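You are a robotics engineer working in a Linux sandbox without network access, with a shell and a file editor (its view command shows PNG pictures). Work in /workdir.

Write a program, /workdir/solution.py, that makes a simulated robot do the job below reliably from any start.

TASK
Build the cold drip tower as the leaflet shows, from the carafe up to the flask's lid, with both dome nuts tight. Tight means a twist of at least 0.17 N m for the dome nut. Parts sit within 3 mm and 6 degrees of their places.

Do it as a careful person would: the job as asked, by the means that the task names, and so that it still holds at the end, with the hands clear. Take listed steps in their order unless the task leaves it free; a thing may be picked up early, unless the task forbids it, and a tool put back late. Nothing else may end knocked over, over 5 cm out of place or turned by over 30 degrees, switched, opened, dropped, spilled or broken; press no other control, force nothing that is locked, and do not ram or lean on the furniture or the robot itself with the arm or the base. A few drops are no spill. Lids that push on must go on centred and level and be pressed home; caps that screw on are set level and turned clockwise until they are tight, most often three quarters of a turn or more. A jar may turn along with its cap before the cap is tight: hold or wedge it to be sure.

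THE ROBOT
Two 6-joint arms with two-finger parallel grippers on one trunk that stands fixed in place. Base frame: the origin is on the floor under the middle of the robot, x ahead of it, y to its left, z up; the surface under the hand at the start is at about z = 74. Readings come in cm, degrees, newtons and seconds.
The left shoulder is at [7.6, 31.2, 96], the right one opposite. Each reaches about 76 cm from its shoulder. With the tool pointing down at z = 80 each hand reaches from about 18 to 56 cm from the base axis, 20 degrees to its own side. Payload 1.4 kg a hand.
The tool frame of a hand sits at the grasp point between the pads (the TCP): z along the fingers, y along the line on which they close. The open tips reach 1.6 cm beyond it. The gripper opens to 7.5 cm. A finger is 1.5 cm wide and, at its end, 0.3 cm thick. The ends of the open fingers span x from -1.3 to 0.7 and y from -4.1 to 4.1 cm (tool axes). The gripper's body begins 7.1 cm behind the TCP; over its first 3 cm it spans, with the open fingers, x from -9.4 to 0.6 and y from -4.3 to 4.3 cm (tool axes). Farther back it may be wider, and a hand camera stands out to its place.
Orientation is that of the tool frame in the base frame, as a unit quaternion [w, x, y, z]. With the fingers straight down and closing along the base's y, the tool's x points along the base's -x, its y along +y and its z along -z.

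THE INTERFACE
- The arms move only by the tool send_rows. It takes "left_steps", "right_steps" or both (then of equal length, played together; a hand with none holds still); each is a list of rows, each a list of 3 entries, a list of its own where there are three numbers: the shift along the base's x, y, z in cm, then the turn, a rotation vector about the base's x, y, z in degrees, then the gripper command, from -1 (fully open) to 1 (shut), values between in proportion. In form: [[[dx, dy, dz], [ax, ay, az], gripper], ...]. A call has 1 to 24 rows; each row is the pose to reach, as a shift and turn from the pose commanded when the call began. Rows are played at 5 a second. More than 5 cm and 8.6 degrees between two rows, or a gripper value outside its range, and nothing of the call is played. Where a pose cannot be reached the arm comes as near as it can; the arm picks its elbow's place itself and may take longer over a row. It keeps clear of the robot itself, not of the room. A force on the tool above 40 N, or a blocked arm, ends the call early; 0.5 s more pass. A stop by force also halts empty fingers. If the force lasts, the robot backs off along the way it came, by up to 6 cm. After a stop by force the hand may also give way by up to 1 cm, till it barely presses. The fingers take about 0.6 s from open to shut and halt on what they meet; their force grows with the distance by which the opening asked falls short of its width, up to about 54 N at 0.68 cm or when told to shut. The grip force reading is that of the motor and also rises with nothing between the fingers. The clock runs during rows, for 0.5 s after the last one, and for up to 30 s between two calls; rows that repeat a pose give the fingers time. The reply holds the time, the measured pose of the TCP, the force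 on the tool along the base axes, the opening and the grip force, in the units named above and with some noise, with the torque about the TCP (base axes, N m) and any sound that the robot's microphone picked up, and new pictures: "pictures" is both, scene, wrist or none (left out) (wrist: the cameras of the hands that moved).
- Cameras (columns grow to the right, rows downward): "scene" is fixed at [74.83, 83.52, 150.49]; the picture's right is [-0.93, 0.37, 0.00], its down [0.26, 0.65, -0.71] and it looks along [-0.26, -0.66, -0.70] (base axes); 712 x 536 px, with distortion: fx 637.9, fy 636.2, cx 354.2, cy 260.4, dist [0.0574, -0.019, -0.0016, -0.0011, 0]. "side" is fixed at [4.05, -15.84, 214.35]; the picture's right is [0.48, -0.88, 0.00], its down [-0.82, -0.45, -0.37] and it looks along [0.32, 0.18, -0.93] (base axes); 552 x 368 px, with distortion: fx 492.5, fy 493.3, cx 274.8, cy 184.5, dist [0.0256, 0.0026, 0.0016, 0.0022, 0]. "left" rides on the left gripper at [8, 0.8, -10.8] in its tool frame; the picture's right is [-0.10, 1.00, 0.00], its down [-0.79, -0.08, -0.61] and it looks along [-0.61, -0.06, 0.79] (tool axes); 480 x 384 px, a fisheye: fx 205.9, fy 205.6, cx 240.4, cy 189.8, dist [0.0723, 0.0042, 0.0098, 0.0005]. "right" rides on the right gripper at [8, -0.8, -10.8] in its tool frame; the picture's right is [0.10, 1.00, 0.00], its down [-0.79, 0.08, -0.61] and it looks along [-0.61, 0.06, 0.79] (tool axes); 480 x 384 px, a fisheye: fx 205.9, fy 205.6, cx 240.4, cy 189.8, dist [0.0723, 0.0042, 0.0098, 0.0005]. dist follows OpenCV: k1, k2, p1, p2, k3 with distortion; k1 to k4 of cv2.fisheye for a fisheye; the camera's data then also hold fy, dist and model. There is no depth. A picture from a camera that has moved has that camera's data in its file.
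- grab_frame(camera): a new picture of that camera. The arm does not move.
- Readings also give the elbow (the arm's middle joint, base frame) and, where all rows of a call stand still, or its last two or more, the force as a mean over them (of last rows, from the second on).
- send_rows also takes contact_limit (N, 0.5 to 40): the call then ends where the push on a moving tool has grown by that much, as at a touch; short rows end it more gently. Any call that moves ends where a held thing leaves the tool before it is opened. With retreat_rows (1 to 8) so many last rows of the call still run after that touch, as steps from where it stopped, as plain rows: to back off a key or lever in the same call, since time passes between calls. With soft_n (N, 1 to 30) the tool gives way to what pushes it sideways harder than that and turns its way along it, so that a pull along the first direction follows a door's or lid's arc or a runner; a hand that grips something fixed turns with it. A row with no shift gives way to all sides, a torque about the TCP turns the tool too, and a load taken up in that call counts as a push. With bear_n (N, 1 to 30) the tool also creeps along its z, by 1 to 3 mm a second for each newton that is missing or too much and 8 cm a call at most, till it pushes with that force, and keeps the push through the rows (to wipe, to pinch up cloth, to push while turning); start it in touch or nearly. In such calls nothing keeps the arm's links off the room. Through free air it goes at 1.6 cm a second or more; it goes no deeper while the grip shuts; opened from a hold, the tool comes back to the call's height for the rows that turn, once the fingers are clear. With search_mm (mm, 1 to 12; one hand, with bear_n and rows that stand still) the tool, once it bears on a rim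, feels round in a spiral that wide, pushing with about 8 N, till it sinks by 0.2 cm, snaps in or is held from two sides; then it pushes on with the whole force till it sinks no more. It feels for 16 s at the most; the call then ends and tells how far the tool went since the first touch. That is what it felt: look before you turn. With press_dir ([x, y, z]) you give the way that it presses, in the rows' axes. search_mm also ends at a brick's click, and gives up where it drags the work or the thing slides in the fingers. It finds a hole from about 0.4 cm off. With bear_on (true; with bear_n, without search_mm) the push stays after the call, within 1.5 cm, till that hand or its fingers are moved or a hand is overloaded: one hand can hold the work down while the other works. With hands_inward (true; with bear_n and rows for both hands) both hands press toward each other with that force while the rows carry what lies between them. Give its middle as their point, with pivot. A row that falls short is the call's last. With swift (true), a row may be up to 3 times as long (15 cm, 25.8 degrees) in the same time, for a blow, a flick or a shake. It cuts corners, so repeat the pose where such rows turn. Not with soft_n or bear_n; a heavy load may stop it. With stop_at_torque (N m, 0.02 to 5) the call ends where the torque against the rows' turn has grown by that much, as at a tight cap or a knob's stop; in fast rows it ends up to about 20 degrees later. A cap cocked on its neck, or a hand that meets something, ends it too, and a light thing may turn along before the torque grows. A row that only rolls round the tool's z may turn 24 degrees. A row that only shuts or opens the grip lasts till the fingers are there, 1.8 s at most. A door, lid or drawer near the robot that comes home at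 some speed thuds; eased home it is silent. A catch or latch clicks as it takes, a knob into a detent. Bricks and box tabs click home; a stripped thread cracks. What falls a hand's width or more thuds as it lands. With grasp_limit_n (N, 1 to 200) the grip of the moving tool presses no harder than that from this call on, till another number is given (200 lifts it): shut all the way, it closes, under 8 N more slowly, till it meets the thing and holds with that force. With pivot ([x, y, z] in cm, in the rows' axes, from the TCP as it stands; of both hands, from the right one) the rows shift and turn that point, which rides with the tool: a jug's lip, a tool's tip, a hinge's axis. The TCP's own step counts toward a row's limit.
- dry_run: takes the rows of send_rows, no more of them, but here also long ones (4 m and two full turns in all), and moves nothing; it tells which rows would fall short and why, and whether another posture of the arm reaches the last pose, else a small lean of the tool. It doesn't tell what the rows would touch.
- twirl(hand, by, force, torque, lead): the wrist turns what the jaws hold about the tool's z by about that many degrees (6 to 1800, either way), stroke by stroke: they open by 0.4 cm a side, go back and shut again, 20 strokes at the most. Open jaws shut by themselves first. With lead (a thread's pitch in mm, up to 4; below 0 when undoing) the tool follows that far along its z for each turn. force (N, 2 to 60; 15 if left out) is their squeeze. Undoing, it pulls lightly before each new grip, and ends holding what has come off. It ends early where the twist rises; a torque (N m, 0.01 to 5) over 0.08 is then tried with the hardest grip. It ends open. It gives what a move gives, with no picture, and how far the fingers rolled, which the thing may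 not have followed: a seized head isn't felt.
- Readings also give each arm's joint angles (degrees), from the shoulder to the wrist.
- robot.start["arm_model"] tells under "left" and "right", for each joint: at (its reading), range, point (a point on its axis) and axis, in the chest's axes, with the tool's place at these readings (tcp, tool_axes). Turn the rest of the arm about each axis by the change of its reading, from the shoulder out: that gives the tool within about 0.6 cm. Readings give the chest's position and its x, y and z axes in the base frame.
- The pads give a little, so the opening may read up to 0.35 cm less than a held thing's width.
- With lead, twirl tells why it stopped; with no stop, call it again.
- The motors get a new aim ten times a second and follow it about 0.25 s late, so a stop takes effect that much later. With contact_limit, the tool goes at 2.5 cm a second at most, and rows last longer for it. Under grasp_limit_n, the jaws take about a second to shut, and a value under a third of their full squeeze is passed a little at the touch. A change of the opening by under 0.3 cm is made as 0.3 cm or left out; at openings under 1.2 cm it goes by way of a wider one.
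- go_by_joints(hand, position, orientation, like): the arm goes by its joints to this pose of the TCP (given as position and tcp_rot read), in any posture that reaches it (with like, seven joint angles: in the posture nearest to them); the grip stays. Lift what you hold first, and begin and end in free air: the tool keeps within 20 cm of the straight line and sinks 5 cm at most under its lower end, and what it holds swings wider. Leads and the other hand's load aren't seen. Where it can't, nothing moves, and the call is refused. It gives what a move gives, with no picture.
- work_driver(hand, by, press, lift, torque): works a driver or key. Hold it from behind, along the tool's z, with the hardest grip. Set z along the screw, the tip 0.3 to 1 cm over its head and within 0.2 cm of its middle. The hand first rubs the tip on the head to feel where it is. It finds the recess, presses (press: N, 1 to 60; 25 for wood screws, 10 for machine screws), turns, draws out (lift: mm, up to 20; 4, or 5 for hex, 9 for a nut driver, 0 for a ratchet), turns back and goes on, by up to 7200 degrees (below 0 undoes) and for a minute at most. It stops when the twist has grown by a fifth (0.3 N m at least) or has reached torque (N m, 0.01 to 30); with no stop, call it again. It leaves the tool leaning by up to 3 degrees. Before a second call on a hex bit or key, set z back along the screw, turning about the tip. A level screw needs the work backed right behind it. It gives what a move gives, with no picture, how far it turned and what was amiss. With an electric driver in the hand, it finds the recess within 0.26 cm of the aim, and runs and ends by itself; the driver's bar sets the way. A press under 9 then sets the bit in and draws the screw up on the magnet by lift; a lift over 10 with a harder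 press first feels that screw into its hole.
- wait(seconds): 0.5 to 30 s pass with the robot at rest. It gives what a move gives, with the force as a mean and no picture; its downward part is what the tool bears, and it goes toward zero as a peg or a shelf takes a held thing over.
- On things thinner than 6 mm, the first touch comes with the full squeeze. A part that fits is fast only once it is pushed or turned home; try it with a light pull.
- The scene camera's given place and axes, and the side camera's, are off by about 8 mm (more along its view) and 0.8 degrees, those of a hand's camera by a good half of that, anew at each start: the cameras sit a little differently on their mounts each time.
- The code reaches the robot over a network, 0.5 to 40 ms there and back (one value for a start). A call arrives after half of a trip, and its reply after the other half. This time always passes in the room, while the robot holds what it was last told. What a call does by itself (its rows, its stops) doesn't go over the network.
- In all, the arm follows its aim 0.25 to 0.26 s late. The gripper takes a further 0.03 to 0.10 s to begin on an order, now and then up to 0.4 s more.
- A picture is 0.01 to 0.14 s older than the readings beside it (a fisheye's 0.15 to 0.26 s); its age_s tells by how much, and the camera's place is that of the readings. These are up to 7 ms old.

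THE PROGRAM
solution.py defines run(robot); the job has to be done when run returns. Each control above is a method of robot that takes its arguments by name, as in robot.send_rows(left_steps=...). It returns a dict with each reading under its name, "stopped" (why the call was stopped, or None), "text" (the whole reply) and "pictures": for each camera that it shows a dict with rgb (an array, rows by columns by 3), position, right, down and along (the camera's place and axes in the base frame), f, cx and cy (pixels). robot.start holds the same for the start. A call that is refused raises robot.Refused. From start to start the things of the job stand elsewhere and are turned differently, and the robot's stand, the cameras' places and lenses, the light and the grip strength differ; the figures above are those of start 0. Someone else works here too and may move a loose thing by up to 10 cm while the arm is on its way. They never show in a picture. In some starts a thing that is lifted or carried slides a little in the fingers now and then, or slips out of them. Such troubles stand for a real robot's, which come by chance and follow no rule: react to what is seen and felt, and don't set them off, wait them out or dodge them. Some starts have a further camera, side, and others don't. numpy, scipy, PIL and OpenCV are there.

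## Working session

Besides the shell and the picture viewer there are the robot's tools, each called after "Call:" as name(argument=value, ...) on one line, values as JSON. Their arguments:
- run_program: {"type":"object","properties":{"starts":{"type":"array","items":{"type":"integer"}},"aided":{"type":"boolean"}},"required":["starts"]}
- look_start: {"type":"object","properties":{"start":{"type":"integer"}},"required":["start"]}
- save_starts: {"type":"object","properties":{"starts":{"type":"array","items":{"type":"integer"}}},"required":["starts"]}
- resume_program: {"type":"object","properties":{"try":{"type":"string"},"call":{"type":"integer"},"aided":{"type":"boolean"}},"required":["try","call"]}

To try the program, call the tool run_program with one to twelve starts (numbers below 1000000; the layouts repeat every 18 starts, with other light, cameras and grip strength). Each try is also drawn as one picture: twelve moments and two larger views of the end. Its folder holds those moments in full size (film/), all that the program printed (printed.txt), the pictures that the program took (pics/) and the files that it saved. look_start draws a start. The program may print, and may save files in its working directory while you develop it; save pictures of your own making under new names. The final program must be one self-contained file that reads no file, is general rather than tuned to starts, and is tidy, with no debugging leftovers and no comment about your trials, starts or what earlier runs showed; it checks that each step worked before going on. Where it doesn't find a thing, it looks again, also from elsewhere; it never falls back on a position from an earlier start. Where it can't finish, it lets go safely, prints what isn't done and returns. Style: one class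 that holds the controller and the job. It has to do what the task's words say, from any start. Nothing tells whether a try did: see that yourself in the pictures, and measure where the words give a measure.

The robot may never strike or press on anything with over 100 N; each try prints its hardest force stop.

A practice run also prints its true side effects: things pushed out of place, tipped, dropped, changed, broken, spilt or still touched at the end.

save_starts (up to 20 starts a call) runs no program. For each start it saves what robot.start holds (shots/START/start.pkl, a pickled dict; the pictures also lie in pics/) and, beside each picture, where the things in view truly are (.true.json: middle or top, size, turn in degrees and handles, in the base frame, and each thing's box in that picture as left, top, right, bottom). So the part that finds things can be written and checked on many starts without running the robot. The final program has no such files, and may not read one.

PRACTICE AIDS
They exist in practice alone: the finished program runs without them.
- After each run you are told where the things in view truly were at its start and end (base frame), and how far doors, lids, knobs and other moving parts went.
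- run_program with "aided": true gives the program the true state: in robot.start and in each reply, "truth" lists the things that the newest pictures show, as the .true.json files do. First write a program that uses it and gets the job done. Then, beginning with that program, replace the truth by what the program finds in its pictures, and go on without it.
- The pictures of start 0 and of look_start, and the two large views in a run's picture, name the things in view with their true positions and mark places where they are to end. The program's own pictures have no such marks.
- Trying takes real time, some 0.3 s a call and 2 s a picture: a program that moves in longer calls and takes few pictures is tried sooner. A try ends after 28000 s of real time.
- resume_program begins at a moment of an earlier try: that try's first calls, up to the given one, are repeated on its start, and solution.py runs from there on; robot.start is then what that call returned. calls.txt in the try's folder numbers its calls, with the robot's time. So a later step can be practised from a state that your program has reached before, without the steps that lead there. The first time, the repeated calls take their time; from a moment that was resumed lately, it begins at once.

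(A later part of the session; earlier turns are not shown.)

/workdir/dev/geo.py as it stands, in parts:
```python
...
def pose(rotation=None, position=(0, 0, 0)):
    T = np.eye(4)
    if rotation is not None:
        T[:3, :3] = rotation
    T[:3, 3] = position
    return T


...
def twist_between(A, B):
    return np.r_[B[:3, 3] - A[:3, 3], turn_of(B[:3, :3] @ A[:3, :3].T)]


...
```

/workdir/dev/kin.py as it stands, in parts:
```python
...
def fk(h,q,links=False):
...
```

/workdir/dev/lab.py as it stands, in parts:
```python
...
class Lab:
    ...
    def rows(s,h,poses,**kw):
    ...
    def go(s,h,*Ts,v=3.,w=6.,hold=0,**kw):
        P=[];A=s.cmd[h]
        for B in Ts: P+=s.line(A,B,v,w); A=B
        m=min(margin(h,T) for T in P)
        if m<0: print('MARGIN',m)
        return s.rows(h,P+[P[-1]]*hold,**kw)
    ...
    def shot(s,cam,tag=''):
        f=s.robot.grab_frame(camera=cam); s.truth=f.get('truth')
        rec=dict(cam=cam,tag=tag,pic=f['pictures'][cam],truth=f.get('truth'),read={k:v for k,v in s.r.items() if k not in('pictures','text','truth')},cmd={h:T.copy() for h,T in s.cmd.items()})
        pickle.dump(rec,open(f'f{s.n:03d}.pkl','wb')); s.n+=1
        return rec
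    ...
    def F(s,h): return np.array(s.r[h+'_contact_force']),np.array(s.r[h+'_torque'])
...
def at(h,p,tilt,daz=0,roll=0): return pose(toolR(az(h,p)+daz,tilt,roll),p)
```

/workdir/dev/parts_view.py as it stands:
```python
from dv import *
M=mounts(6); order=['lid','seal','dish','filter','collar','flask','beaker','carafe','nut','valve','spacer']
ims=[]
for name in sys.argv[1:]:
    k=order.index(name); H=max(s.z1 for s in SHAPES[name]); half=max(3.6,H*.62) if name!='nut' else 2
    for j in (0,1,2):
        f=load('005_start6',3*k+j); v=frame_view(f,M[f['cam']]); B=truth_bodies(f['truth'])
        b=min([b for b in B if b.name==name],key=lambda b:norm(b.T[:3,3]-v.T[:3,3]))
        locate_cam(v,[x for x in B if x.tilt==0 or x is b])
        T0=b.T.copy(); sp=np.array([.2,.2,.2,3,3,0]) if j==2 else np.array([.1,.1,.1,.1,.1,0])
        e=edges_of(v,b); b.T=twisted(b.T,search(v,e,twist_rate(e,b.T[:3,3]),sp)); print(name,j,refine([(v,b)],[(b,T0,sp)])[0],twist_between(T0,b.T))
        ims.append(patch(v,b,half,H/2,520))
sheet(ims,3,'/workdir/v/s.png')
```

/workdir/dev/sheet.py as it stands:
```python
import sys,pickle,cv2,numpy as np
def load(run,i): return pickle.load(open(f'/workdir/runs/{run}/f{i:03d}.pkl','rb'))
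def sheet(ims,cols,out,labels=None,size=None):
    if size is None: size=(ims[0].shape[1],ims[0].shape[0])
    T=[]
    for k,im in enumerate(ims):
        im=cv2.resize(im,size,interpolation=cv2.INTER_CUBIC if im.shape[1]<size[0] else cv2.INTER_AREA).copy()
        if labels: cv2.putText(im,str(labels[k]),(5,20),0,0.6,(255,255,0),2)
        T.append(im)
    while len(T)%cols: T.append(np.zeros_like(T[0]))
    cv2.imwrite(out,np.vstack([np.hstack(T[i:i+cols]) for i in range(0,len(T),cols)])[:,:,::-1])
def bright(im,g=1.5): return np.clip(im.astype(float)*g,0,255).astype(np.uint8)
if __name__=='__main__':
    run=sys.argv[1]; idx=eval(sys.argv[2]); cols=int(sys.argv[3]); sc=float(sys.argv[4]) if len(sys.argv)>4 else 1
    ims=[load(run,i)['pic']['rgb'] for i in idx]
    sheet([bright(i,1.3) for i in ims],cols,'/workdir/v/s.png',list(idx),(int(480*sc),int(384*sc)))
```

View /workdir/v/s.png

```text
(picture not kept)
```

```bash
cd /workdir/dev; python3 parts_view.py filter collar valve; cp ../v/s.png ../v/s1.png; python3 parts_view.py flask beaker carafe
```

```text
filter 0 [np.float64(0.7623762376237624)] [0.16 0.05 0.05 0.   0.   0.  ]
filter 1 [np.float64(0.7647058823529411)] [ 0.2   0.06  0.11 -0.01  0.   -0.  ]
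filter 2 [np.float64(0.84)] [-0.01  0.    0.02 -0.14  0.41 -0.  ]
collar 0 [np.float64(0.9069767441860465)] [ 0.11  0.05  0.05 -0.01  0.01 -0.  ]
collar 1 [np.float64(0.8367346938775511)] [ 0.01  0.02  0.01 -0.01  0.01  0.  ]
collar 2 [np.float64(0.9390243902439024)] [-0.05  0.    0.02 -0.21  0.65  0.  ]
valve 0 [np.float64(0.8733333333333333)] [ 0.05  0.02 -0.02  0.   -0.02  0.  ]
valve 1 [np.float64(0.7425149700598802)] [ 0.12  0.05 -0.02 -0.01 -0.01 -0.  ]
valve 2 [np.float64(0.8)] [ 0.3   0.15 -0.09  0.75 -2.6   0.  ]
flask 0 [np.float64(0.8020833333333334)] [-0.07  0.01  0.03 -0.03 -0.01  0.  ]
flask 1 [np.float64(0.5167785234899329)] [-0.09 -0.    0.   -0.01  0.05  0.  ]
flask 2 [np.float64(0.5482758620689655)] [ 0.31  0.1  -0.09  1.17 -3.63 -0.  ]
beaker 0 [np.float64(0.8690909090909091)] [-0.1  -0.02  0.01 -0.01  0.02 -0.  ]
beaker 1 [np.float64(0.4827586206896552)] [-0.05 -0.02  0.   -0.   -0.02 -0.  ]
beaker 2 [np.float64(0.5634328358208955)] [ 0.26  0.1  -0.1  -0.56  3.51 -0.  ]
carafe 0 [np.float64(0.7526501766784452)] [-0.03 -0.04  0.03 -0.   -0.03  0.  ]
carafe 1 [np.float64(0.7704402515723271)] [ 0.19  0.11  0.01  0.03 -0.03  0.  ]
carafe 2 [np.float64(0.7719869706840391)] [ 0.34  0.14  0.01 -0.61  0.39  0.  ]
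```

View /workdir/v/s1.png

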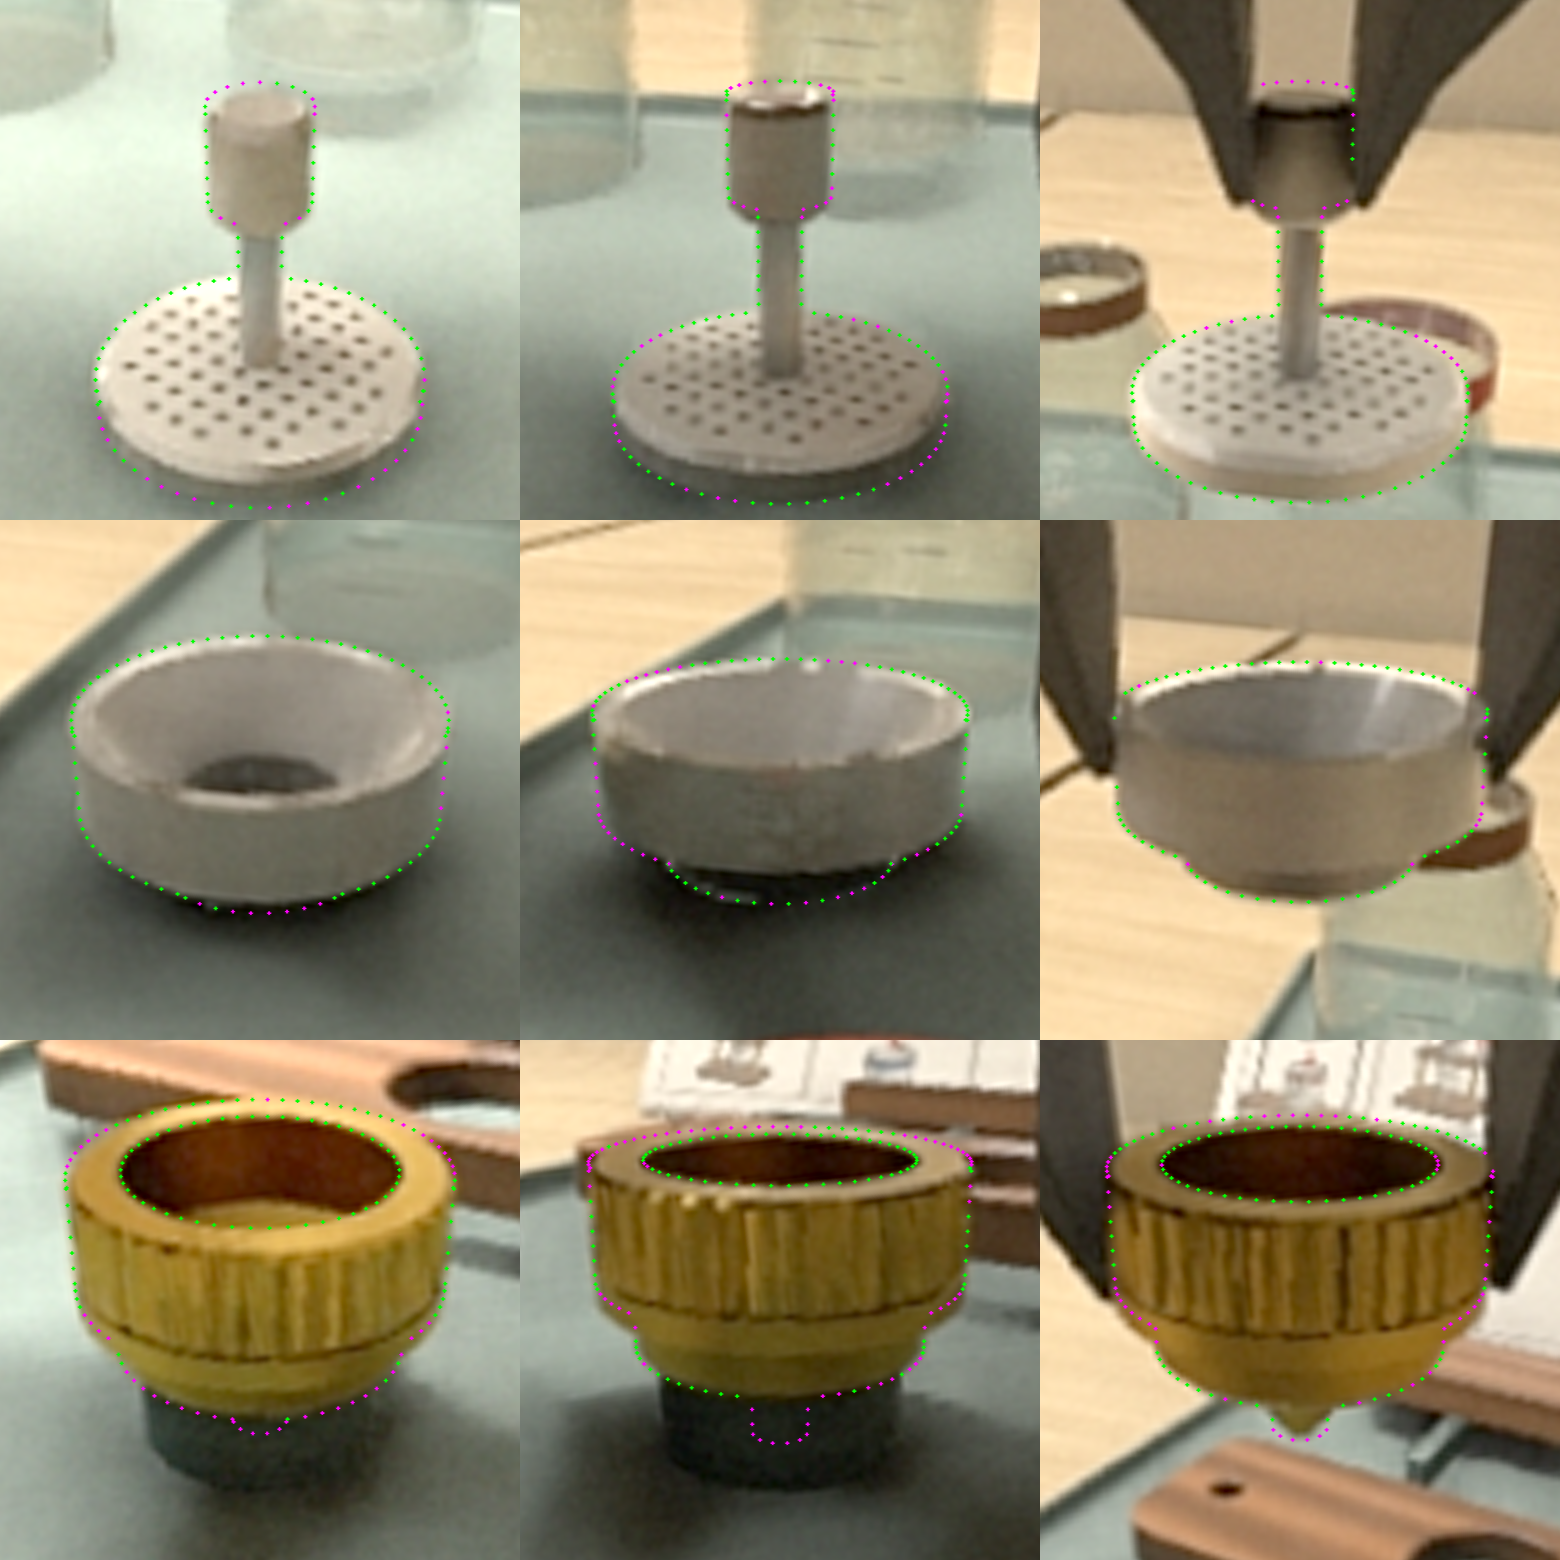

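View /workdir/v/s.png

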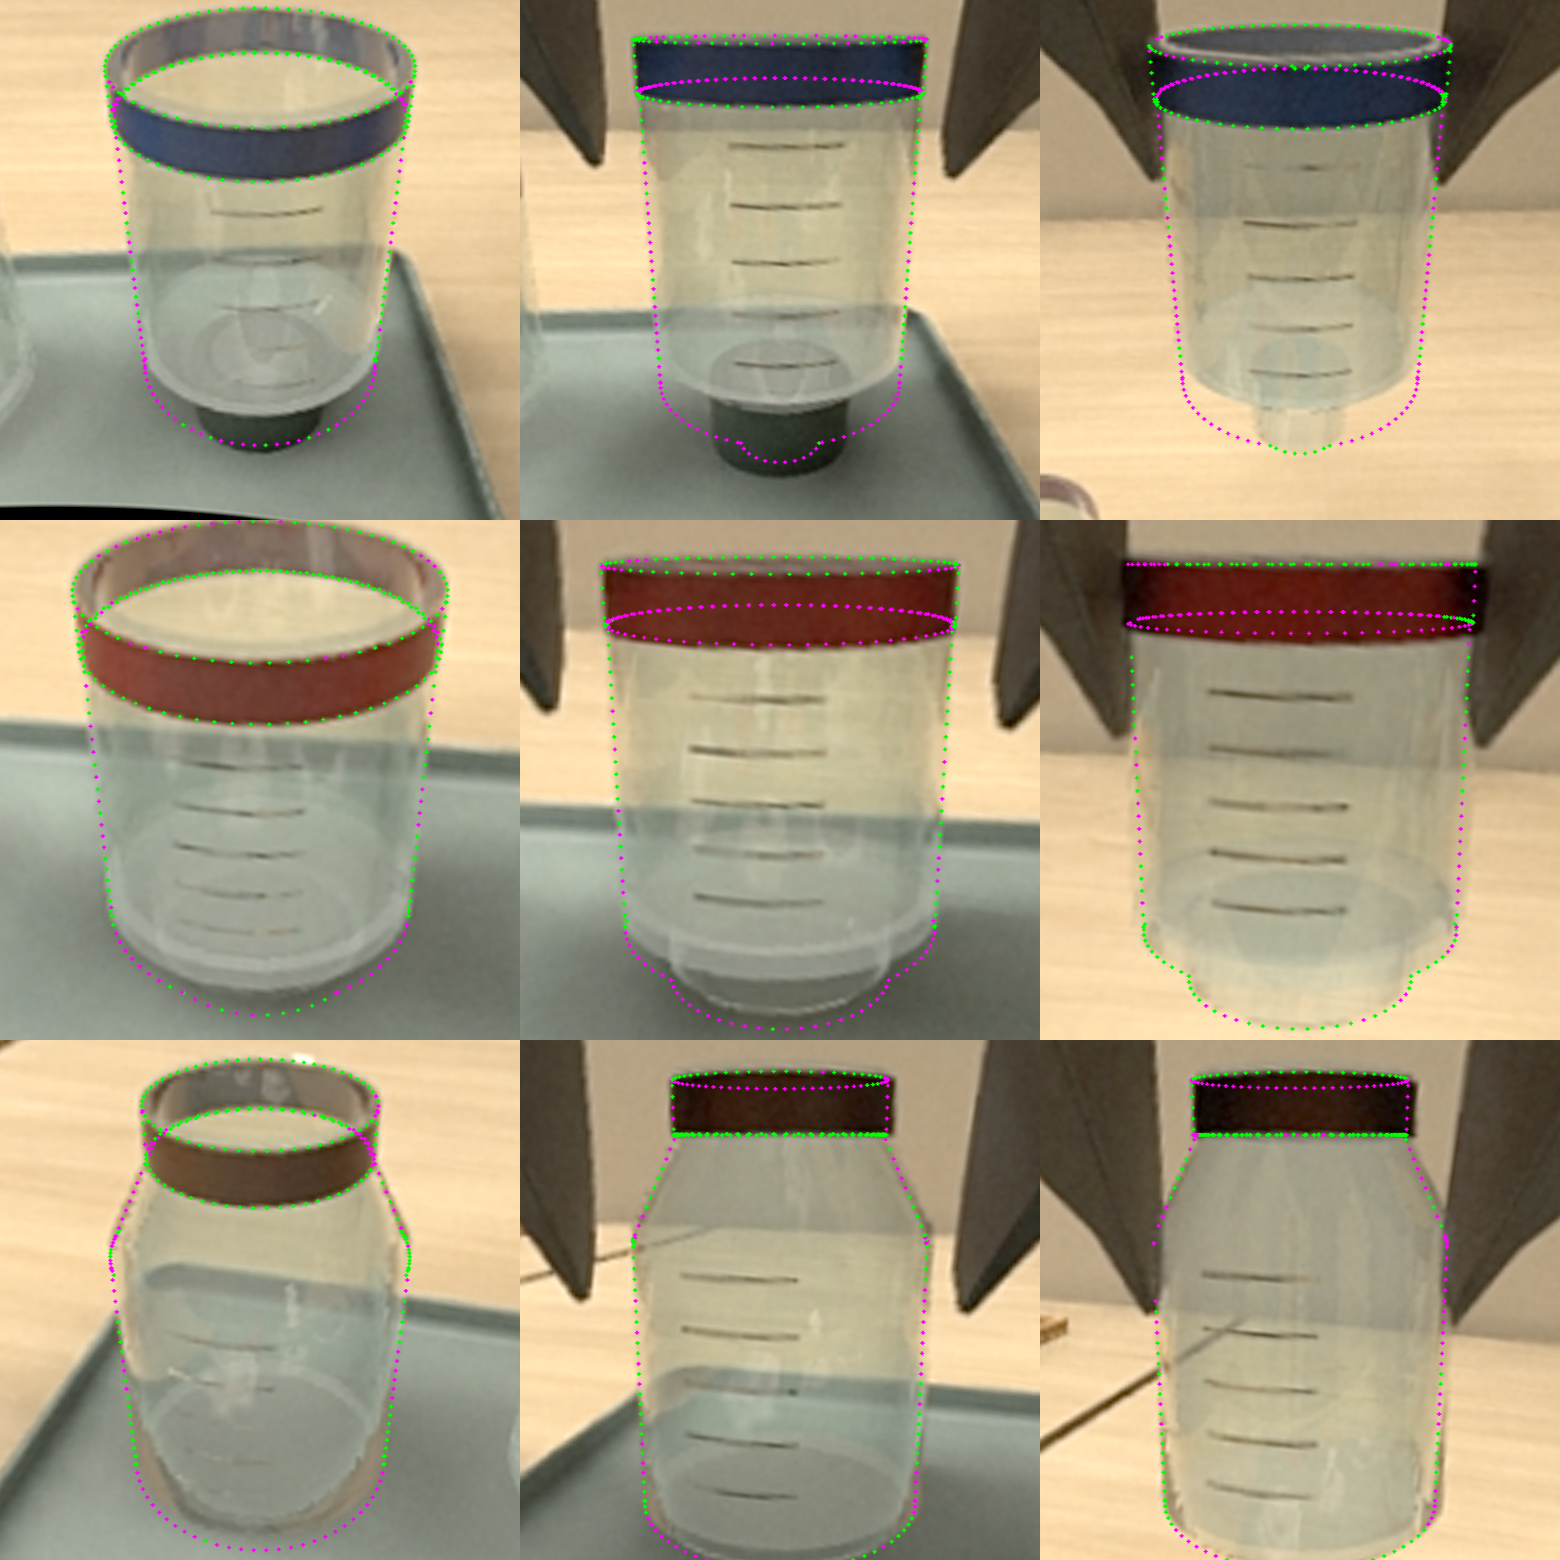

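```bash
cd /workdir/dev; cat > /tmp/z.py <<'E'
import sys; sys.path.insert(0,'/workdir/dev')
from dv import *
import kin
D=pickle.load(open('/workdir/dev/err.pkl','rb'))
def J(h,q):
    T=kin.fk(h,q); return np.array([twist_between(T,kin.fk(h,q+1e-3*e))/1e-3 for e in np.eye(6)]).T
for key,L in D.items():
    L=[l for l in L if l[3].max()<.3 and l[4]>.2]
    A=np.vstack([np.c_[J(key[1],l[0]),np.eye(6)[:,:3]] for l in L]); b=np.concatenate([l[2] for l in L]); w=np.tile([1/.1]*3+[1/.3]*3,len(L))
    P=np.diag([1/2]*6+[1/.5]*3)
    x=np.linalg.lstsq(np.vstack([A*w[:,None],P]),np.r_[b*w,np.zeros(9)],rcond=None)[0]
    print(key,len(L),x,'res',(b-A@x).reshape(-1,6).std(0),'raw',b.reshape(-1,6).std(0))
E
python3 /tmp/z.py
```

```text
(0, 'left') 15 [-0.3  -1.05  0.91 -3.1   0.86  3.83 -1.01 -0.25  0.1 ] res [0.13 0.11 0.29 0.46 0.53 0.19] raw [0.22 0.26 0.28 1.02 1.29 0.91]
(0, 'right') 16 [ 1.02 -0.15 -0.39  0.51 -2.69 -0.99 -0.11  0.05 -0.17] res [0.08 0.18 0.17 0.12 0.25 0.17] raw [0.09 0.15 0.27 0.33 0.52 0.76]
(6, 'left') 19 [-0.45 -0.39  0.15 -2.3   0.94  2.05 -1.11 -0.24  0.19] res [0.06 0.09 0.07 0.27 0.36 0.13] raw [0.08 0.13 0.07 0.26 0.51 0.12]
(6, 'right') 9 [ 0.17 -0.92  0.59 -1.22 -0.4  -3.77 -0.49  0.28 -0.11] res [0.04 0.06 0.03 0.08 0.17 0.06] raw [0.05 0.08 0.07 0.38 0.12 0.32]
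```

```bash
cd /workdir
cat > solution.py <<'E'
import sys; sys.path.insert(0,'/workdir/dev')
from lab import *
def run(robot):
    L=Lab(robot); log=[]
    for h,p in (('right',[38,-18,90]),('left',[42,36,92])):
        T=at(h,p,45,15 if h=='left' else -20)
        L.go(h,T,hold=1)
        def step(d,shot=False,rows=1):
            C=L.cmd[h]; B=pose(C[:3,:3],C[:3,3]+d)
            L.rows(h,[pose(C[:3,:3],C[:3,3]+np.array(d)*k/rows) for k in range(1,rows+1)])
            log.append((h,B.copy(),L.T(h),L.F(h),L.r['time'],L.n if shot else None))
            if shot: L.shot(h)
        step([0,0,0],True)
        for ax in range(3):
            for s,n in((1,5),(-1,8)):
                for i in range(n): step(np.eye(3)[ax]*.15*s,shot=h=='right' and i%2==0)
        for d in ([0,0,2],[0,0,-2],[2,0,0],[-2,0,0],[0,2,0],[0,-2,0]):
            step(np.array(d,float),h=='right',3); step([0,0,0])
        # vertical approach
        step([0,0,2.],False,2)
        for i in range(8): step([0,0,-.3])
    pickle.dump(log,open('log.pkl','wb'))
E
```

```text
(no output)
```

Call:
run_program(starts=[0], aided=true)

```text
start 0: the program ran to its end; ended at 98 s after 153 calls; force stops 0; side effects: none; picture: runs/008_start0/film.png
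truly, at the start (base frame, cm): drip tower base middle [52.6, 10.1, 87.8], turned -18.0 degrees; small carafe middle [56.6, 52.0, 78.7], turned -83.0 degrees; drip collar middle [48.2, 51.8, 75.5], turned 81.0 degrees; tower shelf middle [60.3, -12.4, 76.1], turned 69.0 degrees; tower shelf middle [49.7, -18.9, 76.2], turned -89.0 degrees; spacer tube middle [42.2, -9.0, 79.6], turned -89.0 degrees; spacer tube middle [42.7, -29.0, 79.6], turned -89.0 degrees; grounds beaker middle [57.6, 43.6, 78.0], turned -83.0 degrees; stem filter middle [48.2, 42.4, 76.7], turned -83.0 degrees; spreader dish middle [49.2, 34.0, 75.2], turned -83.0 degrees; drip valve middle [41.0, -19.1, 76.4], turned -89.0 degrees; flask seal middle [38.2, 45.8, 75.5], turned -83.0 degrees; water flask middle [58.6, 35.1, 79.1], turned -83.0 degrees; flask lid middle [39.3, 36.8, 75.9], turned -83.0 degrees; dome nut middle [36.6, -11.7, 75.6], turned 91.0 degrees; dome nut middle [37.0, -26.7, 75.6], turned 91.0 degrees
truly, at the end (base frame, cm): drip tower base middle [52.6, 10.1, 87.8], turned -18.0 degrees; small carafe middle [56.6, 52.0, 78.7], turned -83.0 degrees; drip collar middle [48.2, 51.8, 75.5], turned 81.0 degrees; tower shelf middle [60.3, -12.4, 76.1], turned 69.0 degrees; tower shelf middle [49.7, -18.9, 76.2], turned -89.0 degrees; spacer tube middle [42.2, -9.0, 79.6], turned -89.0 degrees; spacer tube middle [42.7, -29.0, 79.6], turned -89.0 degrees; grounds beaker middle [57.6, 43.6, 78.0], turned -83.0 degrees; stem filter middle [48.2, 42.4, 76.7], turned -83.0 degrees; spreader dish middle [49.2, 34.0, 75.2], turned -83.0 degrees; drip valve middle [41.0, -19.1, 76.4], turned -89.0 degrees; flask seal middle [38.2, 45.8, 75.5], turned -83.0 degrees; water flask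 middle [58.6, 35.1, 79.1], turned -83.0 degrees; flask lid middle [39.3, 36.8, 75.9], turned -83.0 degrees; dome nut middle [36.6, -11.7, 75.6], turned 91.0 degrees; dome nut middle [37.0, -26.7, 75.6], turned 91.0 degrees
```

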